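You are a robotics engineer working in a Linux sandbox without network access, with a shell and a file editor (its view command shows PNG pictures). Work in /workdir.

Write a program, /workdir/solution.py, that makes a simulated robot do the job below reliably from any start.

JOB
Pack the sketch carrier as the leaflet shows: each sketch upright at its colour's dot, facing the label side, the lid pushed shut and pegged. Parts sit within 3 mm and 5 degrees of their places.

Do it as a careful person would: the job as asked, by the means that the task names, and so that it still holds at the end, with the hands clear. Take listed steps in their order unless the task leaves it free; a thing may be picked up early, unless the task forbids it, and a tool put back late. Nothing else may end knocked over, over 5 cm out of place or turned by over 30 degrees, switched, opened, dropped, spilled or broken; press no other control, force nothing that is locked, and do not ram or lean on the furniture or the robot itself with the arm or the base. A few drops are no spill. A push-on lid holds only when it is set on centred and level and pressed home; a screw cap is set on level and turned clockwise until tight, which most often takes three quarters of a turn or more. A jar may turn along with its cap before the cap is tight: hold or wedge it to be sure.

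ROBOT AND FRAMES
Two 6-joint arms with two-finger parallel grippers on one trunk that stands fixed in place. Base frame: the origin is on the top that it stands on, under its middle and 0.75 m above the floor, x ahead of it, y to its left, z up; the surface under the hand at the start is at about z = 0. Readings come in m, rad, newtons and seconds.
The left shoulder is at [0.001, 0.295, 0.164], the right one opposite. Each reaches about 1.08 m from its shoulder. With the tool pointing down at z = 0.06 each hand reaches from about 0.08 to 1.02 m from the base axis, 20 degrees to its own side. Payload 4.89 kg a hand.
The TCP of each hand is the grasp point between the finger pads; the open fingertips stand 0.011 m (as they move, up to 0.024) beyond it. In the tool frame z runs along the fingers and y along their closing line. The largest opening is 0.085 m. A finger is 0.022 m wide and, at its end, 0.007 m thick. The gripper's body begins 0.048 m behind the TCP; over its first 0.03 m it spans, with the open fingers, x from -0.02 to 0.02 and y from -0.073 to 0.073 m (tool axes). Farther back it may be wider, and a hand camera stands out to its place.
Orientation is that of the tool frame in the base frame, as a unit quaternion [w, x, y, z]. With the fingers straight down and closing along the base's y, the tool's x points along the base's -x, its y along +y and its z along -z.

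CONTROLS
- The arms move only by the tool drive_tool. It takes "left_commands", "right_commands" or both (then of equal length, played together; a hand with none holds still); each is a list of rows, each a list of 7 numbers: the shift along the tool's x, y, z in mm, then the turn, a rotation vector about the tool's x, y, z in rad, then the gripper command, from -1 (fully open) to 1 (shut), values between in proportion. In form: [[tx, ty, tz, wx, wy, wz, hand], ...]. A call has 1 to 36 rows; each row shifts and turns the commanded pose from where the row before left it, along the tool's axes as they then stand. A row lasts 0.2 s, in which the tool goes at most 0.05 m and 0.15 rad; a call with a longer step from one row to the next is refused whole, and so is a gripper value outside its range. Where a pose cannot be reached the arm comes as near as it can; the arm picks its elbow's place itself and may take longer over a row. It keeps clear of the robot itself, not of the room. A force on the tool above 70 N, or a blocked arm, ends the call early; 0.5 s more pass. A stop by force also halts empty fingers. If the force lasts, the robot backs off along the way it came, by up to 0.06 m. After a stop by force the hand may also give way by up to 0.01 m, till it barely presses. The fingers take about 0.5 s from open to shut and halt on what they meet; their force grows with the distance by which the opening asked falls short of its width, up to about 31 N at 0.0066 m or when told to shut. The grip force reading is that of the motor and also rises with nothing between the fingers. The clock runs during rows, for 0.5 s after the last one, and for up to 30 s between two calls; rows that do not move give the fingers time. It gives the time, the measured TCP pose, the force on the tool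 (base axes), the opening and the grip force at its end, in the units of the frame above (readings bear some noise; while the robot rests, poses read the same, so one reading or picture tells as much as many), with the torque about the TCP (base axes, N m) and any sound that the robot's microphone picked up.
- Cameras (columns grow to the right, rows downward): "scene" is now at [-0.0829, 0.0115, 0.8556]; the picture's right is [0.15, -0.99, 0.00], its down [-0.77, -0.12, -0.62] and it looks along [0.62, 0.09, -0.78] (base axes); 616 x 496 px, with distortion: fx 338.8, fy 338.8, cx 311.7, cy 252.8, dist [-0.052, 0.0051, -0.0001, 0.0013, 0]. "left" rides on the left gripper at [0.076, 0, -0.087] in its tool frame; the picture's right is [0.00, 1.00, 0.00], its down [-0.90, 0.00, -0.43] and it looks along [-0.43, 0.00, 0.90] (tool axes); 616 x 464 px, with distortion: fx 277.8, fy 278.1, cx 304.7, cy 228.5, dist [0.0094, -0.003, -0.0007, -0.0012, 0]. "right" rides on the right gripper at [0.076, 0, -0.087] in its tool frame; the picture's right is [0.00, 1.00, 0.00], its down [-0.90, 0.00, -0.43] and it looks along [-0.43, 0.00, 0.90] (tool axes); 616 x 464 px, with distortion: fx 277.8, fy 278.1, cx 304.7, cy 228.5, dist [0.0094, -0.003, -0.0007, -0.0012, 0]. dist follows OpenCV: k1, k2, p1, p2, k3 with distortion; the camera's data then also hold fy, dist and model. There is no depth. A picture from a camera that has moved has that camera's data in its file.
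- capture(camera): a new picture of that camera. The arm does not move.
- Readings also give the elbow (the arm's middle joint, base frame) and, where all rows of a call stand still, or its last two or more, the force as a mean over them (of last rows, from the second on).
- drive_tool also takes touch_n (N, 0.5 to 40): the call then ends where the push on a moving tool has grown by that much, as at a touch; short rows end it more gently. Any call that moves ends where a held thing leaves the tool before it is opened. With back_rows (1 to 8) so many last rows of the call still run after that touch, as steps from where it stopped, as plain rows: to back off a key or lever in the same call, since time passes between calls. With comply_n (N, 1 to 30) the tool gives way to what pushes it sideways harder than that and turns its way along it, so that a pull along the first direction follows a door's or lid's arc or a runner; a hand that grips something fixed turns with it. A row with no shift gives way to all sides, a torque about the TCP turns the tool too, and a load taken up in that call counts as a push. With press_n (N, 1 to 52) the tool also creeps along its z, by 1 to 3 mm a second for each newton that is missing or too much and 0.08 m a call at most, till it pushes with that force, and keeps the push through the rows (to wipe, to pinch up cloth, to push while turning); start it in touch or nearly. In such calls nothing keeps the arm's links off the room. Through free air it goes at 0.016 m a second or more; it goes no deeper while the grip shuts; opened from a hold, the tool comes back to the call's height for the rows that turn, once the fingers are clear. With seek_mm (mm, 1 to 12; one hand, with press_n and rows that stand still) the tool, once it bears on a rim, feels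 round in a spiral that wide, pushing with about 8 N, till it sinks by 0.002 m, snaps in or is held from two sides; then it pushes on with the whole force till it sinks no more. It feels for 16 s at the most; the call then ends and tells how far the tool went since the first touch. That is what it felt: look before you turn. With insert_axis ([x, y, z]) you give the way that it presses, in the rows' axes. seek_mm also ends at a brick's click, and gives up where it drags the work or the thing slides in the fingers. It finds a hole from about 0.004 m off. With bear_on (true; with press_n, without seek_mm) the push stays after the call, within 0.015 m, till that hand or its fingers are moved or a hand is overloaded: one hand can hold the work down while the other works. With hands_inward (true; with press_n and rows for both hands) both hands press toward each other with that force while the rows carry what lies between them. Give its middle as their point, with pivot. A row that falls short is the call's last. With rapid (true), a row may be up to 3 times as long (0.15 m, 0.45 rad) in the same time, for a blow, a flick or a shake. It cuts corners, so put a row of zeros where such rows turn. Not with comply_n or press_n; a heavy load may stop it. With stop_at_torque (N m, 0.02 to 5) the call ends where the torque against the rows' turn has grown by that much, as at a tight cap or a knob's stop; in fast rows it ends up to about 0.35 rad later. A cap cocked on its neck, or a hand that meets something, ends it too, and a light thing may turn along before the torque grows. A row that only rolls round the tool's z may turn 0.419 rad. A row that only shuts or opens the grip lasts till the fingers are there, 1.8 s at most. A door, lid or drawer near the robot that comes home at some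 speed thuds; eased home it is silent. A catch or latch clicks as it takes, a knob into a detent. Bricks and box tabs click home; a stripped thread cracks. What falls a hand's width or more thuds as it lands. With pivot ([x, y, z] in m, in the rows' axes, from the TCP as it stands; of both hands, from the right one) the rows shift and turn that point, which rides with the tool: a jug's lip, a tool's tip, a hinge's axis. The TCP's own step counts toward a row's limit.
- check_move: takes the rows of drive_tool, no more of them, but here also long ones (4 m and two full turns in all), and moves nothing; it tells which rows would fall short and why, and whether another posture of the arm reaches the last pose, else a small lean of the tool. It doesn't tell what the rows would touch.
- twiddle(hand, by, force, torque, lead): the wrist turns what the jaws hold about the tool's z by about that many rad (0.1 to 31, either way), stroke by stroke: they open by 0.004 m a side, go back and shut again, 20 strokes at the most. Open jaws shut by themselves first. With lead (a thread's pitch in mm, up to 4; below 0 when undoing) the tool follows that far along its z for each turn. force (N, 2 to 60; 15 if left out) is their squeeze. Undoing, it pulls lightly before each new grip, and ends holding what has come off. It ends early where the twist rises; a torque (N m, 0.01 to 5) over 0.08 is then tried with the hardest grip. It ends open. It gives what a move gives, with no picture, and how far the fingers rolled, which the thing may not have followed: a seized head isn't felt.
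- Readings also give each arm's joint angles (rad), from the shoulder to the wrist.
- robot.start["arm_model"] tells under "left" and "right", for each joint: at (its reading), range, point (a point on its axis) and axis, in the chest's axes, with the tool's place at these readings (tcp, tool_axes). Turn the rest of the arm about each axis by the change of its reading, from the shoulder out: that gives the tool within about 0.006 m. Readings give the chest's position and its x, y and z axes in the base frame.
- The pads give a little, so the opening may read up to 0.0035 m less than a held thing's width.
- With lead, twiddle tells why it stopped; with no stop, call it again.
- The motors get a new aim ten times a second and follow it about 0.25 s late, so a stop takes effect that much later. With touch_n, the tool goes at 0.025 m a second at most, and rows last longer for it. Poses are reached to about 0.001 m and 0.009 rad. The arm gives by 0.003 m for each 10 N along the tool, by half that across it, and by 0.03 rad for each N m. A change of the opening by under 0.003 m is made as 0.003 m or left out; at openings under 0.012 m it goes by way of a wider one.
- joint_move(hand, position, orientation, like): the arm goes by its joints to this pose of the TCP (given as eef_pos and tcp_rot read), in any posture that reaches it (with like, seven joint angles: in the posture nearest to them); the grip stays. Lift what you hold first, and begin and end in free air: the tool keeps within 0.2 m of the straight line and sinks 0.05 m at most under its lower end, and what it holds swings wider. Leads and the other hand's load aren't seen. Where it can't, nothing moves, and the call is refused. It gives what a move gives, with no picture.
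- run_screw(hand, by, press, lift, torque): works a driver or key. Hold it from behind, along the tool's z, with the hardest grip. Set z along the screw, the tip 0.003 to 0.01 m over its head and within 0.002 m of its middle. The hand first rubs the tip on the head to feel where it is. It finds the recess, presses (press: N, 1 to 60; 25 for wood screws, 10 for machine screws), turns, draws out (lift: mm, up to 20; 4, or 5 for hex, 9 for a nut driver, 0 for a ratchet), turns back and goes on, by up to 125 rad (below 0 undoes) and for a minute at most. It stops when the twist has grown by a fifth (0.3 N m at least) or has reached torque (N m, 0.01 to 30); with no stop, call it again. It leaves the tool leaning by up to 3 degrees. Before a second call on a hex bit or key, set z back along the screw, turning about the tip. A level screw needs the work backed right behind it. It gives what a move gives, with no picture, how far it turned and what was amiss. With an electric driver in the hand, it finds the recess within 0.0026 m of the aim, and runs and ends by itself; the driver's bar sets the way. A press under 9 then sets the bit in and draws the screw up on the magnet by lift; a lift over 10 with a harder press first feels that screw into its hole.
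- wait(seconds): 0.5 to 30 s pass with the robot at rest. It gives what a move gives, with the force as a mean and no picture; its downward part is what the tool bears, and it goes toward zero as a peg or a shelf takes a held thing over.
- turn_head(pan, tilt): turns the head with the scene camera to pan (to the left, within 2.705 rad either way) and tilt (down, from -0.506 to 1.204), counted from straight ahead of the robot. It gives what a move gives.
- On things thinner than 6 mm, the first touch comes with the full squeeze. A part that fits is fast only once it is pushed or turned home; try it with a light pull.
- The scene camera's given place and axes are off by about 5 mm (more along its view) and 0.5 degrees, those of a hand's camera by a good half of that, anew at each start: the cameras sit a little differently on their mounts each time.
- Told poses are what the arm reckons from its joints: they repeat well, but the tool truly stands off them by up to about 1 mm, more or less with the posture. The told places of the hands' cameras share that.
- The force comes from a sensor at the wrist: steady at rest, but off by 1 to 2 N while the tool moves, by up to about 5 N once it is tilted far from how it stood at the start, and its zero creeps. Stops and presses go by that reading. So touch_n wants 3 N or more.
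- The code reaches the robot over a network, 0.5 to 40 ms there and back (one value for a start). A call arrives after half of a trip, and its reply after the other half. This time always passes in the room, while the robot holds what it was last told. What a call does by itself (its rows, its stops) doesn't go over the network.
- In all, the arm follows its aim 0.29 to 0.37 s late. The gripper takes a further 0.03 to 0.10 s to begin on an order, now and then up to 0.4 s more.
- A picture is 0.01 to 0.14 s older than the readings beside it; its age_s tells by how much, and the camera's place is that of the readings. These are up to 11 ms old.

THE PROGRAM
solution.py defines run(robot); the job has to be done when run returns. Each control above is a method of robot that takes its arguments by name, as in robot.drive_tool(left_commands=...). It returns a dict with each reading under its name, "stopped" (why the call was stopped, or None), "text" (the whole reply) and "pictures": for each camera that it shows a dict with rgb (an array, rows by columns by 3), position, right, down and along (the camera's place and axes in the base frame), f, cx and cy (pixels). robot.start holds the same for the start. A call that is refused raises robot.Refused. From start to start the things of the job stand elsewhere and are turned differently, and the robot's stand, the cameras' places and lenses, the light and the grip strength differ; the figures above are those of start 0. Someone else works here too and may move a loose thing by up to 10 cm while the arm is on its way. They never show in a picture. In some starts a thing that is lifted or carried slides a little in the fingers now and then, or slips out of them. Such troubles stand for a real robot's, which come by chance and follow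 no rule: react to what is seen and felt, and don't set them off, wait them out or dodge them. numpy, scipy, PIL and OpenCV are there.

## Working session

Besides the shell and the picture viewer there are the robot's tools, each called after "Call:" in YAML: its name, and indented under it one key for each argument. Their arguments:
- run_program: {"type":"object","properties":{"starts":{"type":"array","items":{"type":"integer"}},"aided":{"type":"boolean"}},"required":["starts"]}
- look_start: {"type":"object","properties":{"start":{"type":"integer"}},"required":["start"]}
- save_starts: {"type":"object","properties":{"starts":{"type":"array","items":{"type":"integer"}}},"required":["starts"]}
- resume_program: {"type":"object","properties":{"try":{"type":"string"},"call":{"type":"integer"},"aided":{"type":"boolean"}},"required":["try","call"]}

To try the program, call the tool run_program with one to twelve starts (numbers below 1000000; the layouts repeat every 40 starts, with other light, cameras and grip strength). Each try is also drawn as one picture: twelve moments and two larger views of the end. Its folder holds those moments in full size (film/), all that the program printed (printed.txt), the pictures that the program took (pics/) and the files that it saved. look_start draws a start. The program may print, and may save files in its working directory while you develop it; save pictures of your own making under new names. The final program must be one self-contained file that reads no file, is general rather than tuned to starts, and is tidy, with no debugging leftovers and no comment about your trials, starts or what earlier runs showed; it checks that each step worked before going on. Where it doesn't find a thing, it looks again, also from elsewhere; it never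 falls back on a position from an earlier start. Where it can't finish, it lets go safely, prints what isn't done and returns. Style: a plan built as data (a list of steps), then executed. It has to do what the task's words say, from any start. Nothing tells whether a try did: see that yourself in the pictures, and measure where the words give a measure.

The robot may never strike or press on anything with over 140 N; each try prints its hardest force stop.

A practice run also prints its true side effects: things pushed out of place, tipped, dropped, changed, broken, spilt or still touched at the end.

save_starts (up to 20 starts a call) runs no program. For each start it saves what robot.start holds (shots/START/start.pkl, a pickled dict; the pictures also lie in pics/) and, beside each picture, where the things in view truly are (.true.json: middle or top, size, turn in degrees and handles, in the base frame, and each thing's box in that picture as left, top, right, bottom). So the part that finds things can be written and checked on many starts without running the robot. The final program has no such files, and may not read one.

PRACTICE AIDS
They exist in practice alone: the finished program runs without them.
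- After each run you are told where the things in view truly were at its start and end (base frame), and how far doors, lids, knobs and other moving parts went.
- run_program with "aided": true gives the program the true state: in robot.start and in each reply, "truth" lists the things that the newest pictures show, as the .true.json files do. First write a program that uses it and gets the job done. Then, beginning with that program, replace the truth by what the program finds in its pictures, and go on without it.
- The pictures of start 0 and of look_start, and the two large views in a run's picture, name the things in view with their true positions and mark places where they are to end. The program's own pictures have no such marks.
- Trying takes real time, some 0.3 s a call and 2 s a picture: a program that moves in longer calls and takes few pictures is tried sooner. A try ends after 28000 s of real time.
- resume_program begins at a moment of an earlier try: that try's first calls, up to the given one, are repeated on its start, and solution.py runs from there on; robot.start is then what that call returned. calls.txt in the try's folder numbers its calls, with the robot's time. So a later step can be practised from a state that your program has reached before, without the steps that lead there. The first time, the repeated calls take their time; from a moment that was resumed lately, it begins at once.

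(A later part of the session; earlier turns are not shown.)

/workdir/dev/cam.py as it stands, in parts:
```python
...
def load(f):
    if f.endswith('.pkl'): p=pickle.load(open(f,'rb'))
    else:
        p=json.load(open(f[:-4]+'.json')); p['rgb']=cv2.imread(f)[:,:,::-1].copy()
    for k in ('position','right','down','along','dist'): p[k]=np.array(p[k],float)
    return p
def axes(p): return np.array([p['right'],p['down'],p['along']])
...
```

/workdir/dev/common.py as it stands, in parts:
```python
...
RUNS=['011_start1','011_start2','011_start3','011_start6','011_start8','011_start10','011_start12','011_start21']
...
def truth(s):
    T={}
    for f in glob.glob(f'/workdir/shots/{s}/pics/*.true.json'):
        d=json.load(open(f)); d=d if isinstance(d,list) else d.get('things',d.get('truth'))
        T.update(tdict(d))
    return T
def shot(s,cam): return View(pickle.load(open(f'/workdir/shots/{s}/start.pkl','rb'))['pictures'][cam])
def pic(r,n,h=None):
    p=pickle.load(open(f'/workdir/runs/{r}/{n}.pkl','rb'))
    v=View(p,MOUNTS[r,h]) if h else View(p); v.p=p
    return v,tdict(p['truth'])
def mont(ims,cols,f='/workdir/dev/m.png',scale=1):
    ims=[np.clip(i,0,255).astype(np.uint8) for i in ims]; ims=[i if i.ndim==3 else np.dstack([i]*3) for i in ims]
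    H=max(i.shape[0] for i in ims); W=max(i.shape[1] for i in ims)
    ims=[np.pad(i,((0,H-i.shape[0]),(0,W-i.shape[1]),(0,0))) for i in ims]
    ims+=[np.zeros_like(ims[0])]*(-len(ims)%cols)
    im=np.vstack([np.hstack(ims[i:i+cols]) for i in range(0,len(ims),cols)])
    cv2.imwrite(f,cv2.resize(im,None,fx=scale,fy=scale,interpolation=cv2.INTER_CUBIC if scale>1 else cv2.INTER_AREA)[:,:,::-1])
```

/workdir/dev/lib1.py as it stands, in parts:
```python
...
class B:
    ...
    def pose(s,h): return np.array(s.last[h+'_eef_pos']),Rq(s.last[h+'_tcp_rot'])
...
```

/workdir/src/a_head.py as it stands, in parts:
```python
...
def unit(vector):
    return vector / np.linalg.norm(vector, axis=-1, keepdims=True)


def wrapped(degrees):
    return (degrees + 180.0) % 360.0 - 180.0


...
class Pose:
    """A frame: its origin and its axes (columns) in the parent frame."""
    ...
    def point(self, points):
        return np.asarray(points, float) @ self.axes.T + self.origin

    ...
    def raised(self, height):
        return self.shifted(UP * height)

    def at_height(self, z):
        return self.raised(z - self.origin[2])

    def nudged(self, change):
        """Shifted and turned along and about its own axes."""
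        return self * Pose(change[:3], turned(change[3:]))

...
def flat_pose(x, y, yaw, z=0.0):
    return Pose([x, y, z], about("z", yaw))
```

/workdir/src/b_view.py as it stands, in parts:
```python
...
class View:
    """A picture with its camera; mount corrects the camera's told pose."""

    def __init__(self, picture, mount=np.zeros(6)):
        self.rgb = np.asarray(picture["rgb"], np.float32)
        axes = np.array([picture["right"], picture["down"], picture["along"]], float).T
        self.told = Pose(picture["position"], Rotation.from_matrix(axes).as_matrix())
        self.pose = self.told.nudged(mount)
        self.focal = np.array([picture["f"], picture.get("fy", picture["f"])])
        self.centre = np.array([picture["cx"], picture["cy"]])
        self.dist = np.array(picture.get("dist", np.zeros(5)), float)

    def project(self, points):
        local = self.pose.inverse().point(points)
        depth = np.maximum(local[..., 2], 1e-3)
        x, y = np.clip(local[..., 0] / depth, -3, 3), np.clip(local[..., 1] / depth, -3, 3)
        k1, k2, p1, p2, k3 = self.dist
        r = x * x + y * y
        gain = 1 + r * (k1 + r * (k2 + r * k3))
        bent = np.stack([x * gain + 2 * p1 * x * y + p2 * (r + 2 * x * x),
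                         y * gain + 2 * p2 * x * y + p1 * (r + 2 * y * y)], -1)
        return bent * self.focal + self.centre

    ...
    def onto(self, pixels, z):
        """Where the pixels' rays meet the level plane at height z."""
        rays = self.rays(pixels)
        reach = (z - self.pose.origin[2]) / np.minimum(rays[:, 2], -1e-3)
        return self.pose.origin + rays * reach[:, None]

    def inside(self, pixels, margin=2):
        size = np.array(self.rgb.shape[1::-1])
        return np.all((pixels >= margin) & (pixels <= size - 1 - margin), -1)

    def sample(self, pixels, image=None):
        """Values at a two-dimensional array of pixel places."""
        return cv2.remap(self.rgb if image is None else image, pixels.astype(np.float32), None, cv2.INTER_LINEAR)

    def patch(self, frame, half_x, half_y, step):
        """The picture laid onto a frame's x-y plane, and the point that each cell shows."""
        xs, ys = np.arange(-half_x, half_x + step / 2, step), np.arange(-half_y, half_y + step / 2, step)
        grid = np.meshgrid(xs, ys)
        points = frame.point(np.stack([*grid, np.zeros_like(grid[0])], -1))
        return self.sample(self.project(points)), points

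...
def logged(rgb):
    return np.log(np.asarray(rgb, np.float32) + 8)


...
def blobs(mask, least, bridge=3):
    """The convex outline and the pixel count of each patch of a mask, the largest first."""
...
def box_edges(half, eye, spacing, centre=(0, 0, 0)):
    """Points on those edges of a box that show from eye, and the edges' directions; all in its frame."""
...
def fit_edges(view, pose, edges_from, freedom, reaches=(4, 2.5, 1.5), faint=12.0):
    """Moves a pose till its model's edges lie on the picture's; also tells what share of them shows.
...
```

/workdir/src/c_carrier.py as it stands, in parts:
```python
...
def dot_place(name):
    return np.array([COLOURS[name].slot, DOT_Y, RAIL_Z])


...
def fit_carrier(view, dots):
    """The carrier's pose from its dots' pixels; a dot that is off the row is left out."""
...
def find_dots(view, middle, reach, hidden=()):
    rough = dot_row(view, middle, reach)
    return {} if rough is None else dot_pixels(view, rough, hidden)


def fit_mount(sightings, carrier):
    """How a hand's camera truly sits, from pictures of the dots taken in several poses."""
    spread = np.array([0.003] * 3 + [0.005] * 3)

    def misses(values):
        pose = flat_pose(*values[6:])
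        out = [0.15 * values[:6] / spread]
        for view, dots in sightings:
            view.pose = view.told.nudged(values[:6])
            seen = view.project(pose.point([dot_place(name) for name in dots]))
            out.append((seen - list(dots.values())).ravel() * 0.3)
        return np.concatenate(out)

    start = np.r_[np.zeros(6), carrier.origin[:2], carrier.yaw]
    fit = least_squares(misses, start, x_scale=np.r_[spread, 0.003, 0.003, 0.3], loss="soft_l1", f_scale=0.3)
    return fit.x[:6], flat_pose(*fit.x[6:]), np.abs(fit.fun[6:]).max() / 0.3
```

```bash
cd /workdir/dev; cat t_arm2.py; python3 - <<'E'
from common import *
for s in (0,8,11,14):
    r=pickle.load(open(f'/workdir/shots/{s}/start.pkl','rb'))
    print(s,r['left_eef_pos'],r['right_eef_pos'],r['right_joint angles'],r['right_elbow'],r['chest position'],r['head pan, tilt'])
print(r['arm_model']['right']); print(r.keys())
for s in range(40):
    if s==18: continue
    r=pickle.load(open(f'/workdir/shots/{s}/start.pkl','rb')); T=truth(s)
    print(s,r['left_eef_pos'],r['right_eef_pos'],r['chest position'],T.get('work board',{}).get('centre'),[ (t['centre']) for k,t in T.items() if 'leaf' in k])
E
```

```text
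exec(open('dev/t_arm.py').read().split("if __name__")[0])
for s in range(40):
    if s==18: continue
    st=pickle.load(open(f'shots/{s}/start.pkl','rb')); T=truth(s)
    if 'sketch carrier leaflet' not in T or 'sketch carrier' not in T: continue
    Lf=T['sketch carrier leaflet']; F=flat_pose(*Lf['centre'][:2],Lf['yaw']-90)
    pts=F.point([[0.0965-0.1415*t,v,0.265*t] for t in np.linspace(0,1,8) for v in np.linspace(-.21,.21,30)])
    C=np.array(T['sketch carrier']['centre'])*[1,1,0]; B=C+[0.035,0.044,0]
    line=f'{s:2d} B{B[:2]} '; low=1
    for side in ('right','left'):
        arm=Arm(st,side); q0=np.array(st[side+'_joint angles'])[arm.used]; P0=arm.posture(q0)[0]; sg=1 if side=='left' else -1; y=.305 if sg>0 else -.27
        tg={'start':P0,'near':Pose(B+[-.099,y,.106],tool(-90)),'mid':Pose(B+[.011,y,.106],tool(-90)),'far':Pose(B+[.121,y,.106],tool(-90)),'far+look':Pose(B+[.2,y,.19],tool(-90)),'far-look':Pose(B+[.04,y,.19],tool(-90)),'far15':Pose(B+[.121,y,.106],tool(-90,15*sg)),'far30':Pose(B+[.121,y,.106],tool(-90,30*sg)),'far45':Pose(B+[.121,y,.106],tool(-90,45*sg)),'park':Pose([.36,.36*sg,.33],tool(-90)),'park2':Pose([.42,.25*sg,.36],tool(-90))}
        line+='| '
        for k,P in tg.items():
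            q=follow(arm,q0,P0,P)
            if q is None: line+=f'{k} -- '; continue
            Lk=arm.links(q); Lk=np.r_[np.linspace(Lk[0],Lk[11],60),Lk[12:]]
            d=np.linalg.norm(Lk[:,None]-pts,axis=2).min(); low=min(low,d)
            line+=f'{k} {d*1000:3.0f} '
    if low<0.052: print(line)
0 [0.4685, 0.0784, 0.3924] [0.6007, -0.3338, 0.3693] [-0.089, 0.093, 0.0, 1.415, 1.508, 1.571, -0.089] [0.1001, -0.4169, 0.5869] [-0.0001, 0.0001, 0.1638] [0.148, 0.895]
8 [0.4745, -0.0169, 0.3946] [0.2709, -0.2784, 0.3213] [0.037, -0.688, 0.0, 2.077, 1.389, 1.571, 0.035] [-0.21, -0.423, 0.4919] [0.0, 0.0001, 0.1639] [-0.077, 0.953]
11 [0.4695, 0.0718, 0.3968] [0.2786, -0.2706, 0.3868] [0.068, -0.616, 0.0, 1.881, 1.265, 1.571, 0.068] [-0.1858, -0.43, 0.511] [-0.0001, -0.0, 0.1642] [0.024, 0.888]
14 [0.5963, 0.1637, 0.3029] [0.5371, -0.3901, 0.3354] [-0.22, -0.077, 0.0, 1.676, 1.599, 1.573, -0.22] [0.0291, -0.4059, 0.5881] [0.0, -0.0, 0.1638] [0.079, 0.909]
{'at': [-0.21974, -0.07749, 0.0, 1.67482, 1.59802, 1.57341, -0.22026], 'range': [[-2.96706, 2.96706], [-1.65806, 1.95477], [0.0, 0.0], [0.03491, 2.86234], [-1.15192, 4.76475], [-2.96706, 2.96706], [-3.05433, 3.05433]], 'point': [[0.06, -0.42, 0.0], [0.0901, -0.2853, 0.0], [0.0901, -0.2853, 0.0], [0.0294, -0.406, 0.4238], [0.4118, -0.4914, 0.4134], [0.4395, -0.3675, 0.4134], [0.5371, -0.3896, 0.3135]], 'axis': [[0.0, 0.0, 1.0], [0.218, 0.9759, 0.0], [0.0, 0.0, 0.0], [0.218, 0.9759, 0.0], [-0.218, -0.9759, 0.0], [-0.9759, 0.218, -0.0009], [0.0003, -0.0028, -1.0]], 'slides': [False, False, False, False, False, False, False], 'tcp': [0.5372, -0.39, 0.1715], 'tool_axes': [[-1.0, -0.0005, -0.0003], [-0.0005, 1.0, -0.0028], [0.0003, -0.0028, -1.0]]}
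dict_keys(['stopped', 'text', 'clock', 'left_eef_pos', 'left_tcp_rot', 'left_ft_force', 'left_wrist_torque', 'left_finger_gap', 'left_grasp_force', 'left_joint angles', 'left_elbow', 'right_eef_pos', 'right_tcp_rot', 'right_ft_force', 'right_wrist_torque', 'right_finger_gap', 'right_grasp_force', 'right_joint angles', 'right_elbow', 'chest position', 'chest axes', 'head pan, tilt', 'pictures', 'arm_model'])
0 [0.4685, 0.0784, 0.3924] [0.6007, -0.3338, 0.3693] [-0.0001, 0.0001, 0.1638] [0.55, 0.05, 0.015] [[0.232, -0.02, 0.133]]
1 [0.5323, 0.1765, 0.3291] [0.6537, -0.282, 0.2719] [-0.0001, 0.0002, 0.164] [0.6, 0.1, 0.015] [[0.319, 0.184, 0.133]]
2 [0.47, 0.0715, 0.3972] [0.6049, -0.434, 0.312] [0.0, -0.0, 0.164] [0.5, 0.05, 0.015] [[0.189, 0.066, 0.133]]
3 [0.5538, 0.0888, 0.3658] [0.5967, -0.3978, 0.3251] [0.0001, 0.0, 0.1639] [0.55, 0.05, 0.015] [[0.245, -0.01, 0.133]]
4 [0.5294, 0.186, 0.3646] [0.4678, -0.3095, 0.3831] [0.0001, 0.0001, 0.164] [0.55, 0.05, 0.015] []
5 [0.5397, 0.1532, 0.3509] [0.5992, -0.3109, 0.3402] [-0.0, -0.0, 0.1639] [0.55, 0.05, 0.015] [[0.225, -0.001, 0.133]]
6 [0.5285, 0.1887, 0.2939] [0.4912, -0.2705, 0.3203] [-0.0001, -0.0, 0.1641] [0.55, 0.05, 0.015] [[0.216, 0.048, 0.133]]
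7 [0.6406, 0.0904, 0.2875] [0.6769, -0.4404, 0.2969] [-0.0002, -0.0002, 0.164] [0.5, 0.05, 0.015] []
8 [0.4745, -0.0169, 0.3946] [0.2709, -0.2784, 0.3213] [0.0, 0.0001, 0.1639] [0.5, -0.05, 0.015] [[0.186, -0.064, 0.133]]
9 [0.5449, 0.1338, 0.338] [0.4953, -0.4209, 0.3278] [-0.0001, -0.0001, 0.1641] [0.6, 0.0, 0.015] [[0.303, 0.004, 0.133]]
10 [0.5554, 0.0732, 0.3189] [0.5311, -0.2879, 0.3004] [0.0002, -0.0001, 0.164] [0.6, 0.05, 0.015] [[0.289, 0.025, 0.133]]
11 [0.4695, 0.0718, 0.3968] [0.2786, -0.2706, 0.3868] [-0.0001, -0.0, 0.1642] [0.55, -0.05, 0.015] [[0.214, -0.071, 0.133]]
12 [0.5347, 0.1698, 0.39] [0.5629, -0.4168, 0.3421] [-0.0001, -0.0002, 0.1639] [0.55, 0.05, 0.015] [[0.226, 0.073, 0.133]]
13 [0.5369, 0.1627, 0.2949] [0.5298, -0.2848, 0.3558] [-0.0002, -0.0002, 0.1641] [0.6, 0.1, 0.015] [[0.307, -0.025, 0.133]]
14 [0.5963, 0.1637, 0.3029] [0.5371, -0.3901, 0.3354] [0.0, -0.0, 0.1638] [0.55, 0.05, 0.015] [[0.224, 0.086, 0.133]]
15 [0.5549, 0.0824, 0.3214] [0.4801, -0.2896, 0.3214] [-0.0001, -0.0, 0.1638] [0.55, 0.05, 0.015] [[0.224, 0.03, 0.133]]
16 [0.5539, 0.0885, 0.3608] [0.5623, -0.4328, 0.3802] [-0.0001, -0.0001, 0.164] [0.5, 0.0, 0.015] []
17 [0.5407, 0.149, 0.3204] [0.5554, -0.3537, 0.3937] [-0.0001, 0.0001, 0.1641] [0.55, 0.05, 0.015] [[0.243, 0.146, 0.133]]
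19 [0.5306, 0.1813, 0.2918] [0.5811, -0.3638, 0.3642] [-0.0, -0.0, 0.1638] [0.55, 0.05, 0.015] [[0.247, -0.001, 0.133]]
20 [0.5508, 0.1076, 0.339] [0.548, -0.4067, 0.331] [0.0001, 0.0, 0.1639] [0.6, -0.05, 0.015] [[0.287, -0.142, 0.133]]
21 [0.4682, 0.0792, 0.3803] [0.5545, -0.4624, 0.3762] [0.0001, -0.0, 0.164] [0.5, 0.0, 0.015] [[0.195, 0.099, 0.133]]
22 [0.5404, 0.1509, 0.3505] [0.622, -0.3829, 0.3231] [-0.0, 0.0, 0.1641] [0.55, 0.05, 0.015] [[0.227, 0.099, 0.133]]
23 [0.5595, 0.0368, 0.3609] [0.5847, -0.4093, 0.3946] [0.0, 0.0002, 0.1641] [0.6, -0.05, 0.015] [[0.274, -0.048, 0.133]]
24 [0.5674, 0.2313, 0.3726] [0.5224, -0.2052, 0.3486] [-0.0001, -0.0001, 0.164] [0.6, 0.1, 0.015] [[0.274, 0.0, 0.133]]
25 [0.4682, 0.0782, 0.3799] [0.6249, -0.4444, 0.3126] [0.0001, -0.0, 0.164] [0.55, 0.05, 0.015] [[0.218, 0.014, 0.133]]
26 [0.4635, 0.1029, 0.3657] [0.4625, -0.318, 0.3738] [0.0001, 0.0001, 0.164] [0.55, 0.0, 0.015] [[0.243, 0.094, 0.133]]
27 [0.5391, 0.1557, 0.3026] [0.6011, -0.2966, 0.3076] [0.0, -0.0002, 0.1641] [0.55, 0.1, 0.015] [[0.235, 0.152, 0.133]]
28 [0.4658, 0.0932, 0.3621] [0.5744, -0.2881, 0.3029] [-0.0, 0.0, 0.1639] [0.6, 0.05, 0.015] [[0.291, 0.034, 0.133]]
29 [0.5417, 0.1465, 0.3404] [0.4713, -0.3034, 0.3666] [0.0001, 0.0, 0.164] [0.6, 0.0, 0.015] [[0.315, -0.021, 0.133]]
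30 [0.5262, 0.1946, 0.3158] [0.6151, -0.301, 0.3021] [-0.0001, 0.0001, 0.1639] [0.55, 0.1, 0.015] [[0.239, -0.007, 0.133]]
31 [0.5599, 0.0313, 0.3506] [0.5344, -0.3589, 0.3328] [0.0001, 0.0001, 0.1642] [0.55, 0.0, 0.015] [[0.215, -0.021, 0.133]]
32 [0.5508, 0.1083, 0.3432] [0.4818, -0.3534, 0.3174] [0.0002, 0.0, 0.1641] [0.6, -0.05, 0.015] [[0.292, -0.079, 0.133]]
33 [0.3809, 0.078, 0.3965] [0.4584, -0.3233, 0.3837] [0.0001, -0.0, 0.164] None [[0.348, 0.009, 0.133]]
34 [0.5606, 0.0014, 0.3546] [0.4227, -0.3693, 0.3593] [-0.0, -0.0001, 0.164] [0.6, -0.05, 0.015] [[0.294, -0.117, 0.133]]
35 [0.4729, 0.0405, 0.3961] [0.5579, -0.4226, 0.3912] [0.0, 0.0, 0.1641] [0.55, -0.05, 0.015] [[0.232, -0.026, 0.133]]
36 [0.4463, 0.1617, 0.3738] [0.4794, -0.292, 0.3491] [0.0, 0.0001, 0.1642] [0.6, 0.05, 0.015] [[0.297, 0.005, 0.133]]
37 [0.4735, 0.0356, 0.3948] [0.5686, -0.4194, 0.3649] [0.0002, -0.0001, 0.1641] [0.55, 0.0, 0.015] [[0.225, -0.021, 0.133]]
38 [0.4654, 0.0937, 0.3695] [0.4645, -0.3143, 0.334] [0.0001, -0.0001, 0.1641] [0.5, 0.05, 0.015] [[0.172, 0.031, 0.133]]
39 [0.5452, 0.1341, 0.2879] [0.5847, -0.3392, 0.3253] [-0.0, 0.0, 0.164] [0.5, 0.05, 0.015] [[0.185, -0.007, 0.133]]
```

```bash
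cd /workdir/dev; cat > t_peg1.py <<'E'
from common import *
ims=[]
for r,n in (('011_start3','peg_b'),('011_start21','peg_b'),('011_start3','peg_e'),('011_start21','peg_e')):
    v,T=pic(r,n,'right')
    c=np.array(T['peg']['centre']); print(c)
    # vertical plane through the axis, facing the camera
    d=(v.pose.origin-c)*[1,1,0]; d=unit(d)
    u=v.project(c); s=45; k=10
    im=cv2.resize(cv2.getRectSubPix(v.rgb,(2*s+1,2*s+1),tuple(map(float,u))),None,fx=k/2,fy=k/2,interpolation=cv2.INTER_CUBIC)
    im2=im.copy()
    for rad,z in ((0.0062,0.016),(0.008,0.0135),(0.008,-0.002),(0.003,-0.016)):
        a=np.linspace(0,6.283,40); P=c+np.c_[rad*np.cos(a),rad*np.sin(a),np.full(40,z)]
        q=(v.project(P)-u+s+0.5)*k/2
        for p in q: cv2.circle(im2,tuple(map(int,p)),1,(0,0,255),-1)
    ims+= [im,im2]
mont(ims,4)
E
python3 t_peg1.py
```

```text
[ 0.65 -0.12  0.03]
[ 0.54 -0.18  0.03]
[0.52 0.07 0.11]
[0.47 0.02 0.11]
```

View /workdir/dev/m.png

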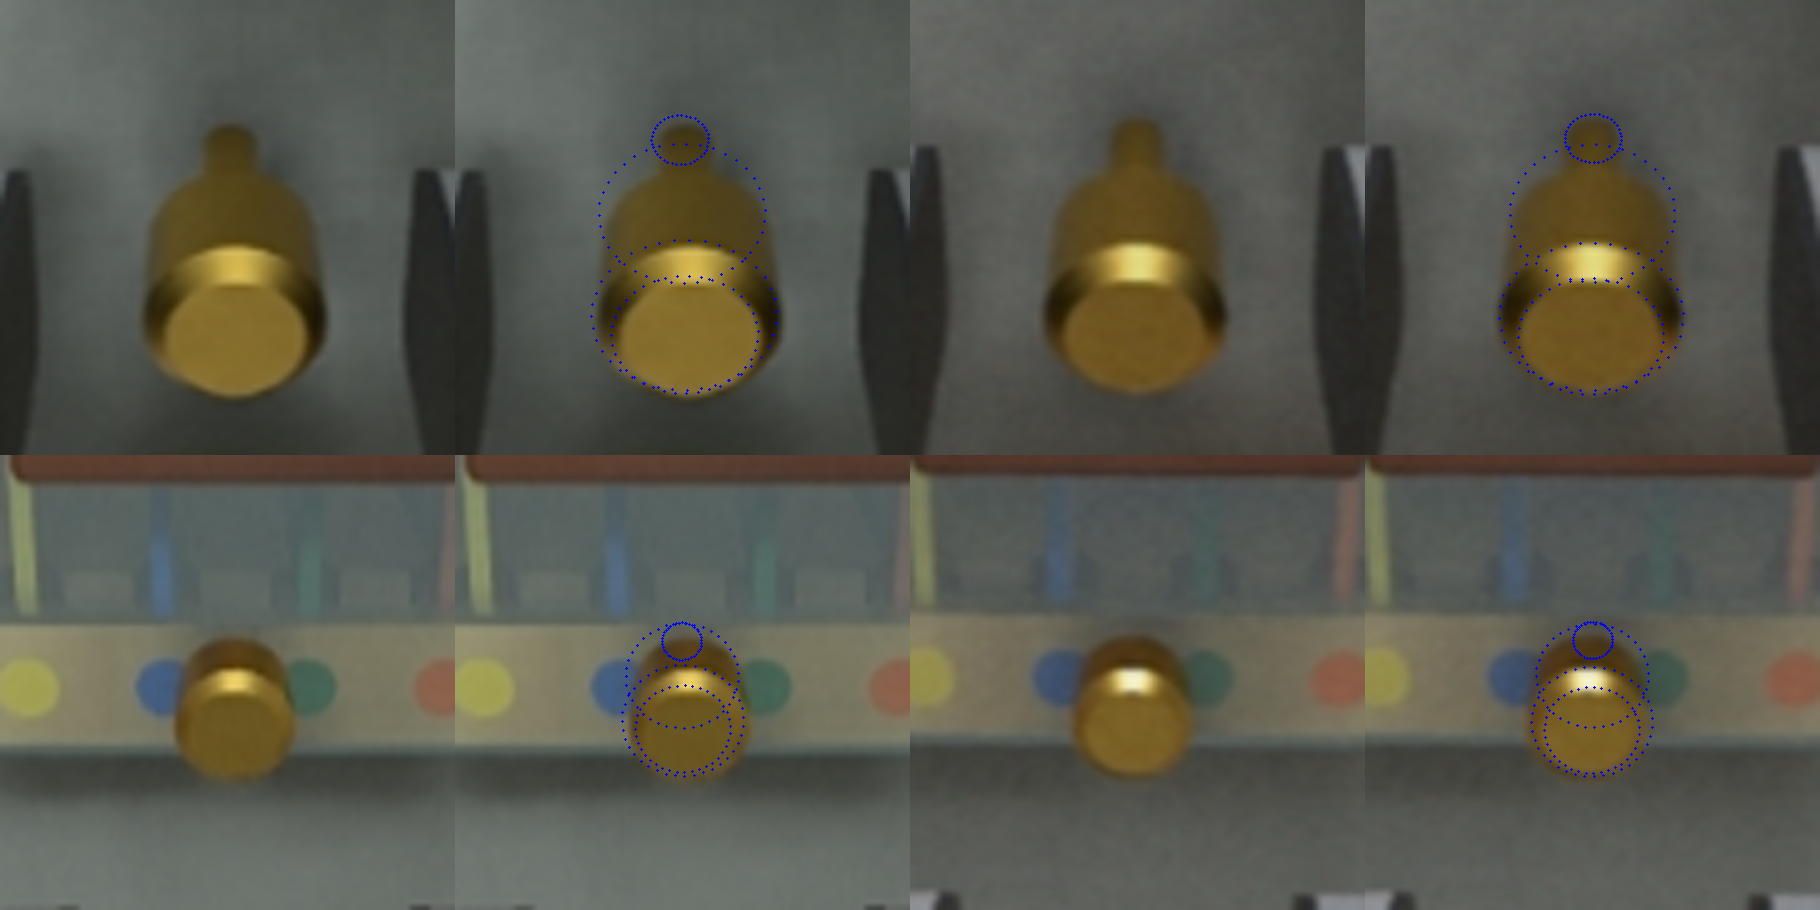

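```bash
cd /workdir; python3 - <<'E'
import re
s=open('src/b_view.py').read()
s=s.replace('''    """A picture with its camera; mount corrects the camera's told pose."""

    def __init__(self, picture, mount=np.zeros(6)):''','''    """A picture with its camera; mount corrects the camera's told pose and the arm's told height."""

    def __init__(self, picture, mount=np.zeros(7)):''')
s=s.replace("self.pose = self.told.nudged(mount)\n","self.remount(mount)\n")
s=s.replace('''    def project(self, points):''','''    def remount(self, mount):
        self.pose = self.told.nudged(mount[:6]).raised(mount[6])

    def project(self, points):''')
open('src/b_view.py','w').write(s)
s=open('src/c_carrier.py').read()
i=s.index('def fit_mount')
s=s[:i]+'''def fit_mount(sightings, carrier):
    """How a hand's camera truly sits, from pictures of the dots taken in several poses; and the worst miss."""
    spread = np.array([0.003] * 3 + [0.005] * 3 + [0.0015])

    def misses(values):
        pose = flat_pose(*values[7:])
        out = [0.15 * values[:7] / spread]
        for view, dots in sightings:
            view.remount(values[:7])
            out.append((view.project(pose.point([dot_place(name) for name in dots])) - list(dots.values())).ravel())
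        return np.concatenate(out)

    start = np.r_[np.zeros(7), carrier.origin[:2], carrier.yaw]
    fit = least_squares(misses, start, x_scale=np.r_[spread, 0.003, 0.003, 0.3], loss="soft_l1", f_scale=0.3)
    return fit.x[:7], flat_pose(*fit.x[7:]), np.percentile(np.abs(fit.fun[7:]), 90)
'''
open('src/c_carrier.py','w').write(s)
E
cat > src/e_lid.py <<'E'


# ---------------------------------------------------------------- finding the lid
# The lid's frame has its origin on top of the handle, x along the handle and y toward the peg hole.

HANDLE_HALF = np.array([0.026, 0.009, 0.0105])
HANDLE_HEIGHT = 0.024
LID_HALF_WIDTH, LID_FRONT, LID_BACK = 0.072, -0.0925, 0.0525
LID_SHUT = Pose([0, 0.0225, RAIL_Z + HANDLE_HEIGHT])


def handle_edges(eye):
    return box_edges(HANDLE_HALF, eye, 0.003, -UP * HANDLE_HALF[2])


def handle_colour(view):
    red, green, blue = cv2.split(logged(cv2.GaussianBlur(view.rgb, (0, 0), 0.7)))
    warmth = red - green - 0.45 * (green - blue)
    return (warmth > np.median(warmth[:300]) + 0.11) & (green > blue - 0.05) & (red - green < 0.68)


def fit_handle(view, mask, guess, freedom):
    """The handle's pose near a guess, and how well the picture bears it out (0 to 1)."""
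    pose, share = fit_edges(view, guess, handle_edges, freedom, (6, 4, 2.5, 1.5))
    top = view.project(pose.point(np.stack(np.meshgrid(np.linspace(-0.022, 0.022, 12), [-0.005, 0, 0.005], 0), -1)[:, :, 0]))
    return pose, share * view.sample(top, mask.astype(np.float32)).mean()


def plate_evidence(view, lid):
    """How much greener the picture is inside the clear plate's outline than outside it."""
    tint = logged(view.rgb) @ np.float32([-1, 0.6, 0.4])
    along = np.linspace(-0.06, 0.06, 25)
    sides = [(np.c_[along, np.full(25, y)], [0, np.sign(y)]) for y in (LID_FRONT, LID_BACK)]
    sides += [(np.c_[np.full(8, x), np.linspace(-0.086, -0.058, 8)], [np.sign(x), 0]) for x in (-LID_HALF_WIDTH, LID_HALF_WIDTH)]
    steps = []
    for points, outward in sides:
        places = points[:, None] + np.outer([-0.008, -0.006, -0.004, 0.004, 0.006, 0.008], outward)
        pixels = view.project(lid.point(np.dstack([places, np.full(places.shape[:2], -2 * HANDLE_HALF[2])])))
        values = view.sample(pixels, tint)
        steps += list((values[:, :3].mean(1) - values[:, 3:].mean(1)) * view.inside(pixels).all(1))
    return np.mean(np.clip(np.array(steps) / 0.04, -1, 1))


def find_lid(view, floor=BOARD_Z):
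    """The pose of the lid, if it shows lying at about the height floor."""
    mask = handle_colour(view)
    best, best_score = None, 0.0
    for outline, _ in blobs(mask, 50)[:25]:
        middle, size, angle = cv2.minAreaRect(view.onto(outline, floor + 0.018)[:, :2].astype(np.float32))
        if not (0.042 < max(size) < 0.080 and 0.013 < min(size) < 0.042):
            continue
        guess = flat_pose(*middle, angle + 90 * (size[1] > size[0]), floor + HANDLE_HEIGHT)
        pose, share = fit_handle(view, mask, guess, [0.005, 0.005, 0.0002, 0.001, 0.001, 0.1])
        ways = sorted(((plate_evidence(view, lid), lid) for lid in (pose, pose * flat_pose(0, 0, 180))), key=lambda way: way[0])
        evidence, lid = ways[1]
        if share > 0.3 and evidence > 0.25 and evidence > ways[0][0] + 0.2 and share + evidence > best_score:
            best, best_score = lid, share + evidence
    return best
E
cat > src/f_peg.py <<'E'


# ---------------------------------------------------------------- finding the peg
# The peg's frame has its origin where the pin meets the head, and z toward the head.

PEG_HALF_LENGTH, PEG_RADIUS = 0.016, 0.008
PEG_HOME = Pose([0, HOLE_Y, 0.113])
PEG_SURFACE = np.array([[radius * np.cos(angle), radius * np.sin(angle), z]
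                        for radius, z in [(0.0061, 0.016), (0.008, 0.0133), (0.008, 0.002), (0.0025, -0.0155)]
                        for angle in np.linspace(0, 2 * np.pi, 32, endpoint=False)])
COMPASS = np.array([[np.cos(angle), np.sin(angle)] for angle in np.linspace(0, 2 * np.pi, 24, endpoint=False)]).T


def brass_outlines(view, middle, reach):
    """The outlines, in pixels, of the peg-sized patches of brass within reach of a point."""
    step = 0.0005
    image, points = view.patch(Pose(middle), reach, reach, step)
    red, green, blue = cv2.split(logged(cv2.GaussianBlur(image, (0, 0), 1)))
    yellowness = green - blue
    ground = cv2.medianBlur(np.clip(yellowness * 100 + 50, 0, 255).astype(np.uint8), 91) / 100 - 0.5
    mask = (yellowness > np.maximum(0.45 * ground + 0.55, ground + 0.22)) & (red > green) & (red - green < 0.55)
    for outline, area in blobs(mask, 250, 7):
        size = np.array(cv2.minAreaRect(outline)[1]) * step
        if 0.012 < size.min() < 0.024 and size.max() < 0.045:
            yield view.project(points[tuple(outline.astype(int).T[::-1])])


def fit_peg(sightings, guess, freedom, surface=PEG_SURFACE):
    """The peg's pose that best fills its outlines in some views, and by how far it misses them."""
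    def misses(values):
        points = guess.nudged(values[:6] * freedom).point(surface)
        out = [0.1 * values[:6]]
        for (view, outline), blur in zip(sightings, values[6:]):
            scale = 1000 * np.linalg.norm(guess.origin - view.pose.origin) / view.focal[0]
            out += [[0.5 * blur], ((view.project(points) @ COMPASS).max(0) - (outline @ COMPASS).max(0)) * scale + blur]
        return np.concatenate(out)

    fit = least_squares(misses, np.zeros(6 + len(sightings)), loss="soft_l1", f_scale=0.5, max_nfev=25)
    return guess.nudged(fit.x[:6] * freedom), np.sqrt(np.mean(fit.fun ** 2)) / 1000


def peg_poses(sightings):
    """The peg's pose, standing or lying, that best explains its outlines, and the miss."""
    view, outline = sightings[-1]
    points = view.onto(outline, BOARD_Z + 0.02)
    middle = (points.min(0) + points.max(0)) / 2
    spread = points - points.mean(0)
    along = np.linalg.svd(spread, full_matrices=False)[2][0]
    depth = 0.01 if len(sightings) > 1 else 0.002
    fits = [fit_peg(sightings, Pose(middle).at_height(BOARD_Z + PEG_HALF_LENGTH), np.array([0.01, 0.01, depth, 0, 0, 0]))]
    for axis in (along, -along):
        lying = Pose(middle, np.c_[UP, np.cross(axis, UP), axis]).at_height(BOARD_Z + PEG_RADIUS)
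        fits.append(fit_peg(sightings, lying, np.array([depth, 0.01, 0.01, 0.3, 0, 0])))
    return min(fits, key=lambda fit: fit[1])
E
cd dev; cat > t_cal4.py <<'E'
from common import *
M={}
for r in RUNS:
    for h in ('left','right'):
        S=[]
        for i in range(2,7):
            v,T=pic(r,f'cal_{h}_{i}')
            if 'carrier' in T: C=np.array(T['carrier']['centre'])
            d=find_dots(v,C+[0,0.06,0],0.09); S.append((v,d))
        m,c,miss=fit_mount(S,fit_carrier(*S[1]))
        M[r,h]=m; print(r,h,m[:3]*1000,np.degrees(m[3:6]),round(m[6]*1000,2),(c.origin-C)[:2]*1000,round(c.yaw,2),round(miss,2))
pickle.dump(M,open('mounts.pkl','wb'))
E
python3 t_cal4.py
cat > t_lid2.py <<'E'
from common import *
def err(p,L):
    P=flat_pose(*L['centre'][:2],L['yaw']-90,0)*Pose([0,0.02,0])
    return f"{(p.origin-P.origin)[:2]*1000} {wrapped(p.yaw-P.yaw):.1f}"
for r in RUNS:
    for n in ('over','lid_0','lid_a'):
        v,T=pic(r,n,'left'); t=time.time(); p=find_lid(v)
        print(r,n,p and err(p,T['lid']),p and round(plate_evidence(v,p),2),p and round(plate_evidence(v,p*flat_pose(0,0,180)),2),p and round(fit_handle(v,handle_colour(v),p,[1e-5]*6)[1],2),round(time.time()-t,2))
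for s in range(40):
    if s==18: continue
    T=truth(s); line=str(s)
    for c in ('left','right','scene'):
        v=shot(s,c); p=find_lid(v); line+=f"  | {c} {p and 'lid' in T and err(p,T['lid'])}"
    print(line)
E
python3 t_lid2.py
```

```text
011_start1 left [ 1.7  -0.12  3.09] [-0.08  0.02 -0.17] 0.5 [0.27 1.44] 0.16 0.17
011_start1 right [-1.86 -0.27 -3.26] [-0.18  0.09  0.02] 1.24 [0.41 0.39] 0.1 0.19
011_start2 left [ 1.93 -1.59  0.41] [-0.07  0.08 -0.28] 0.08 [0.53 1.12] 0.21 0.21
011_start2 right [-1.59 -1.86  0.79] [-0.01  0.18  0.08] 1.27 [ 0.52 -0.05] 0.14 0.29
011_start3 left [-1.27  1.04 -0.76] [-0.15  0.26 -0.37] 0.48 [ 0.73 -0.72] 0.33 0.11
011_start3 right [-1.83 -1.2   1.8 ] [-0.27  0.22 -0.11] 1.7 [-0.05  0.9 ] 0.4 0.1
011_start6 left [-0.82  1.96  3.  ] [ 0.05  0.13 -0.25] 0.08 [ 1.23 -0.05] 0.33 0.18
011_start6 right [-2.83  2.55  2.  ] [-0.05  0.36 -0.26] 2.0 [-0.35  0.61] 0.17 0.16
011_start8 left [ 1.19  1.08 -1.29] [-0.13  0.51 -0.09] 0.06 [ 0.99 -0.48] 0.13 0.09
011_start8 right [ 0.49  2.59 -3.08] [-0.22  0.13  0.18] 1.7 [-0.36  0.62] -0.15 0.1
011_start10 left [-1.96 -0.71  1.95] [0.2  0.27 0.25] -0.25 [-0.09 -0.43] -0.08 0.13
011_start10 right [-0.66  0.08 -0.89] [-0.08  0.21 -0.01] 0.63 [ 0.11 -0.52] -0.2 0.13
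011_start12 left [ 0.23 -2.05  0.9 ] [-0.25  0.17 -0.04] 0.93 [-0.66  0.01] -0.09 0.19
011_start12 right [-2.63  0.97  5.51] [-0.21 -0.14  0.1 ] 1.3 [0.09 0.97] -0.02 0.12
011_start21 left [ 1.19 -1.64  0.96] [ 0.25 -0.25 -0.28] 0.32 [-0.18  0.66] 0.11 0.09
011_start21 right [ 1.13 -1.74  0.65] [ 0.19  0.4  -0.06] 1.09 [0.05 0.5 ] -0.16 0.13
011_start1 over [-1.    1.26] 1.0 0.95 0.3 0.89 0.08
011_start1 lid_0 [-0.13  0.88] 0.6 0.96 0.26 0.95 0.15
011_start1 lid_a [0.12 0.41] 0.7 0.85 0.24 0.94 0.11
011_start2 over [-0.83 -0.36] 2.0 1.0 0.14 0.82 0.06
011_start2 lid_0 [0.32 0.48] 0.4 0.99 0.18 0.63 0.09
011_start2 lid_a [0.32 0.66] 0.4 0.93 0.06 0.84 0.17
011_start3 over [ 0.03 -0.39] 1.0 1.0 0.13 0.94 0.07
011_start3 lid_0 [ 0.86 -1.8 ] -0.2 0.99 0.16 0.79 0.08
011_start3 lid_a [ 0.51 -1.17] 0.3 0.89 0.01 0.86 0.16
011_start6 over [0.14 0.55] -0.2 0.63 -0.12 0.77 0.13
011_start6 lid_0 [ 0.76 -0.27] 0.7 1.0 0.13 1.0 0.18
011_start6 lid_a [ 0.92 -0.82] 0.5 0.95 -0.01 1.0 0.14
011_start8 over [ 0.49 -1.03] 1.1 1.0 0.15 0.9 0.11
011_start8 lid_0 [ 0.55 -1.36] 0.2 0.99 0.16 0.84 0.2
011_start8 lid_a [ 0.85 -0.78] 0.2 0.9 0.04 0.89 0.3
011_start10 over [-1.77 -0.05] 0.5 0.91 -0.03 0.99 0.13
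011_start10 lid_0 [ 0.92 -1.03] 0.5 0.8 -0.1 0.65 0.13
011_start10 lid_a [-0.02 -0.86] -0.1 0.86 -0.13 0.87 0.25
011_start12 over [0.94 0.56] 0.1 1.0 0.06 0.85 0.11
011_start12 lid_0 [-0.47 -1.23] 0.2 0.93 0.08 0.98 0.07
011_start12 lid_a [-0.57  0.47] 0.3 0.94 0.02 0.94 0.07
011_start21 over [-0.61  0.06] 1.6 1.0 0.16 0.79 0.07
011_start21 lid_0 [-1.19  2.32] -0.1 0.96 0.15 0.65 0.11
011_start21 lid_a [-0.23 -0.01] 0.7 0.93 0.09 0.83 0.09
0  | left [ 0.48 -1.31] 1.4  | right None  | scene [7.09 4.51] 0.5
1  | left [-1.08 -0.88] 0.6  | right None  | scene None
2  | left [ 0.9  -2.32] 1.7  | right None  | scene [3.16 2.06] 2.0
3  | left [-1.23 -1.23] 1.6  | right None  | scene None
4  | left [-2.73  1.88] 0.7  | right None  | scene [-0.82  0.72] 1.5
5  | left [-1.43  2.16] 1.6  | right None  | scene [-16.5    4.39] 1.1
6  | left None  | right None  | scene None
7  | left [-3.57 -0.54] 0.1  | right None  | scene None
8  | left [-1.3  -6.82] 1.5  | right None  | scene None
9  | left [0.82 3.13] 0.3  | right None  | scene None
10  | left [ 2.02 -0.26] -0.1  | right [-3.   -7.92] 0.3  | scene [-234.87 -299.72] -79.4
11  | left [ 1.57 -0.13] 0.6  | right [-8.51 -8.54] -0.8  | scene None
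12  | left [ 0.52 -2.19] 0.3  | right None  | scene [ 8.14 -8.26] 3.4
13  | left [2.56 0.63] 0.8  | right None  | scene None
14  | left [ 2.57 -0.11] -0.0  | right None  | scene [1.2  4.99] 1.0
15  | left [-3.15  0.92] 1.6  | right None  | scene None
16  | left [-3.43 -1.87] 1.0  | right None  | scene None
17  | left [-2.65 -3.48] 0.7  | right None  | scene None
19  | left [ 2.1  -1.21] 2.4  | right None  | scene None
20  | left [-0.93 -0.71] -0.4  | right None  | scene None
21  | left [3.41 1.38] 0.8  | right None  | scene [-6.03 -7.69] 0.7
22  | left [-4.96 -3.72] -0.1  | right None  | scene None
23  | left [-4.63 -2.47] 1.1  | right None  | scene None
24  | left [-1.14 -1.77] 1.1  | right [-3.68  6.72] -0.3  | scene None
25  | left [ 1.11 -4.45] 1.6  | right None  | scene None
26  | left [-4.35 -1.02] 2.1  | right [-0.38 -2.86] 0.4  | scene None
27  | left [-2.35 -1.1 ] 0.5  | right None  | scene [4.03 3.48] 0.6
28  | left [-2.55 -2.67] 1.2  | right None  | scene [-5.81  6.59] 1.7
29  | left [0.5  0.22] -0.2  | right [-2.54 -2.53] -0.4  | scene None
30  | left [1.61 3.63] 1.7  | right None  | scene None
31  | left [ 1.29 -0.5 ] 0.3  | right None  | scene [ 7.52 -0.57] 1.3
32  | left [-2.82  0.07] 0.6  | right None  | scene None
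33  | left [5.2  2.07] 1.4  | right [ 4.28 -1.79] -0.1  | scene None
34  | left [ 4.26 -0.64] 0.9  | right None  | scene None
35  | left [0.94 2.62] 0.3  | right None  | scene [14.33  9.78] 0.1
36  | left [-0.57 -2.99] 0.4  | right [0.24 1.76] -0.7  | scene None
37  | left [ 0.56 -2.23] 0.9  | right None  | scene None
38  | left [3.59 5.58] 0.4  | right None  | scene [23.16  3.32] 0.8
39  | left [ 3.42 -2.94] 0.5  | right None  | scene [-1.87 -1.95] 0.4
```

```bash
cd /workdir/dev; cat > t_peg2.py <<'E'
from common import *
def desc(f,c): return f"{(f[0].origin-c)*1000} up{f[0].axes[2,2]:.0f} m{f[1]*1000:.2f}"
for r in RUNS:
    S=[]
    for n,h in (('over','left'),('peg_0','right'),('peg_a','right'),('peg_b','right')):
        v,T=pic(r,n,h)
        if 'peg' not in T: continue
        c=np.array(T['peg']['centre']); t=time.time()
        O=list(brass_outlines(v,c*[1,1,0]+[0.03,0.03,0.035],0.2))
        F=[peg_poses([(v,o)]) for o in O]
        print(r,n,' | '.join(desc(f,c) for f in F),round(time.time()-t,2))
        if n in('peg_0','peg_a','over'): S+=[(v,o) for o,f in zip(O,F) if np.linalg.norm(f[0].origin-c)<0.02]
    if len(S)>1: print('      joint',len(S),desc(peg_poses(S[-2:]),c))
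for s in range(40):
    if s==18: continue
    T=truth(s); line=str(s)
    if 'peg' not in T: print(s,'no truth'); continue
    c=np.array(T['peg']['centre'])
    for cam in ('left','right'):
        v=shot(s,cam); F=[peg_poses([(v,o)]) for o in brass_outlines(v,c*[1,1,0]+[0.03,0.03,0.035],0.2)]
        line+=f"  || {cam} "+' | '.join(desc(f,c) for f in F)
    print(line)
E
python3 t_peg2.py
```

```text
011_start1 over  0.25
011_start1 peg_0  0.17
011_start1 peg_a [-0.56 -0.57 -3.04] up1 m0.17 0.26
011_start1 peg_b [ 2.03  0.09 -7.15] up1 m0.22 0.23
011_start2 over [-37.3   30.65 -44.64] up-0 m0.87 0.25
011_start2 peg_0  0.16
011_start2 peg_a  0.16
011_start2 peg_b  0.13
011_start3 over [  9.02  -7.17 -16.03] up1 m0.67 0.25
011_start3 peg_0  0.16
011_start3 peg_a [-0.91  2.82 -5.51] up1 m0.29 0.2
011_start3 peg_b [-0.9  -3.24  4.64] up1 m0.31 0.3
      joint 2 [-0.42 -0.31  3.71] up1 m0.70
011_start6 over  0.12
011_start6 peg_0 [-1.38 -0.25 -1.19] up1 m0.18 0.2
011_start6 peg_a [-2.32 -0.07 -2.24] up1 m0.16 0.24
011_start6 peg_b  0.17
      joint 2 [-1.22 -0.14  6.51] up1 m0.19
011_start8 over [ 16.37 -15.19 -30.8 ] up1 m0.90 0.27
011_start8 peg_0 [-0.87 -0.28  6.36] up1 m0.31 0.29
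011_start8 peg_a [-0.99 -0.12  6.67] up1 m0.42 0.26
011_start8 peg_b [-0.68  0.08  6.91] up1 m0.39 0.26
      joint 2 [-0.99 -0.19  6.72] up1 m0.39
011_start10 over  0.13
011_start10 peg_a [ 0.2  -1.74 -1.63] up1 m0.21 0.22
011_start10 peg_b [ 2.33 -2.02 -7.48] up1 m0.30 0.27
011_start12 over  0.12
011_start12 peg_0 [ 1.97 -1.49 -4.78] up1 m0.32 0.18
011_start12 peg_a [-1.23 -0.43 -4.65] up1 m0.21 0.26
011_start12 peg_b [-1.1  -0.24 -4.25] up1 m0.20 0.25
      joint 2 [-0.38  0.24  4.46] up1 m0.30
011_start21 over  0.15
011_start21 peg_0  0.18
011_start21 peg_a [-0.15  3.88 -9.5 ] up1 m0.47 0.23
011_start21 peg_b [-0.54 -2.31  2.69] up1 m0.28 0.23
0  || left   || right [ 1.34  5.93 -9.46] up1 m0.36
1  || left   || right [ 1.25  2.16 -6.39] up1 m0.32
2  || left [ 19.36 -22.81 -45.18] up1 m1.36  || right [  3.5   17.   -21.33] up1 m0.35
3  || left [ 19.09 -27.5  -55.41] up1 m1.36  || right [  0.92   9.5  -11.93] up1 m0.33
4  || left   || right [ 1.91  2.82 -7.58] up1 m0.32
5  || left   || right 
6  || left   || right 
7  || left [  7.08 -39.64 -52.1 ] up1 m1.33  || right [ -1.01  26.61 -23.5 ] up0 m1.07
8  || left [ 22.79 -19.94 -39.32] up1 m0.99  || right [102.28  23.18 -90.87] up0 m1.02 | [  83.39  341.51 -176.64] up-0 m2.18
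9  || left   || right [ 15.22   3.47 -14.57] up1 m0.45
10  || left [ 0.14 -0.77  2.3 ] up1 m0.43  || right [ 55.    53.9  -78.57] up-0 m0.74
11  || left   || right 
12  || left [  6.36 -11.14 -14.92] up1 m0.46  || right [ 12.78  36.82 -32.16] up0 m0.37
13  || left   || right 
14  || left [  9.14 -12.13 -15.01] up1 m0.33  || right [ 52.48  57.76 -83.35] up1 m0.91
15  || left [-3.77  2.19 -1.18] up1 m0.27  || right 
16  || left [ 12.64 -33.94 -54.69] up1 m0.70  || right [  4.83   1.34 -12.55] up1 m0.34
17  || left [ 13.07 -18.89 -25.66] up1 m0.45  || right [  4.76   1.23 -12.58] up1 m0.39
19  || left   || right [  8.34  33.38 -39.55] up1 m0.48
20  || left   || right 
21  || left [ 29.95 -47.67 -77.03] up1 m1.02  || right [  8.19  14.76 -28.73] up1 m0.48
22  || left [  7.6  -14.69 -21.26] up1 m0.64  || right [  8.35   9.87 -21.75] up1 m0.45
23  || left   || right 
24  || left   || right 
25  || left [  9.31  -9.24 -13.5 ] up1 m0.44  || right [ 0.25  8.05 -6.28] up1 m0.37
26  || left   || right 
27  || left [ 56.78 -44.53 -94.17] up1 m1.41  || right [ 11.59  19.14 -20.9 ] up1 m0.46
28  || left [  71.8   -63.06 -110.99] up1 m1.28  || right [ -0.7    7.75 -11.03] up1 m0.30
29  || left [ 106.16 -169.67 -185.13] up0 m2.37  || right 
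30  || left   || right [ 2.66 -1.31 -5.88] up1 m0.30
31  || left [ 33.2  -27.46 -56.14] up1 m0.71  || right 
32  || left   || right 
33  || left   || right [ 28.47  12.16 -34.78] up1 m0.50
34  || left [ 9.47 -6.69 -7.5 ] up1 m0.31  || right [ 77.36  32.23 -88.05] up1 m0.95
35  || left [ 40.39 -55.82 -97.54] up1 m1.72  || right 
36 no truth
37  || left   || right [ 20.68  22.34 -48.06] up1 m0.59
38  || left   || right [-2.11  0.83 -4.34] up1 m0.27
39  || left [ 17.36 -17.99 -23.95] up1 m0.42  || right [ 18.36  45.37 -61.85] up1 m0.73
```

```bash
cd /workdir/dev; cat > t_peg3.py <<'E'
from common import *
A=[];B=[]
for n,h in (('over','left'),('peg_0','right'),('peg_a','right')):
    row=[];row2=[]
    for r in RUNS:
        v,T=pic(r,n,h)
        if 'peg' not in T: row.append(np.zeros((121,121,3))); row2.append(row[-1]); continue
        c=np.array(T['peg']['centre'])
        im,_=v.patch(Pose(c+[0,0,0.012]),0.03,0.03,0.0005)
        red,green,blue=cv2.split(logged(cv2.GaussianBlur(im,(0,0),1)))
        y=green-blue
        row.append(im); row2.append(cv2.applyColorMap(np.clip(y*200,0,255).astype(np.uint8),cv2.COLORMAP_JET)[:,:,::-1])
    A+=row+row2
mont(A,8,scale=2)
E
python3 t_peg3.py
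```

```text
(no output)
```

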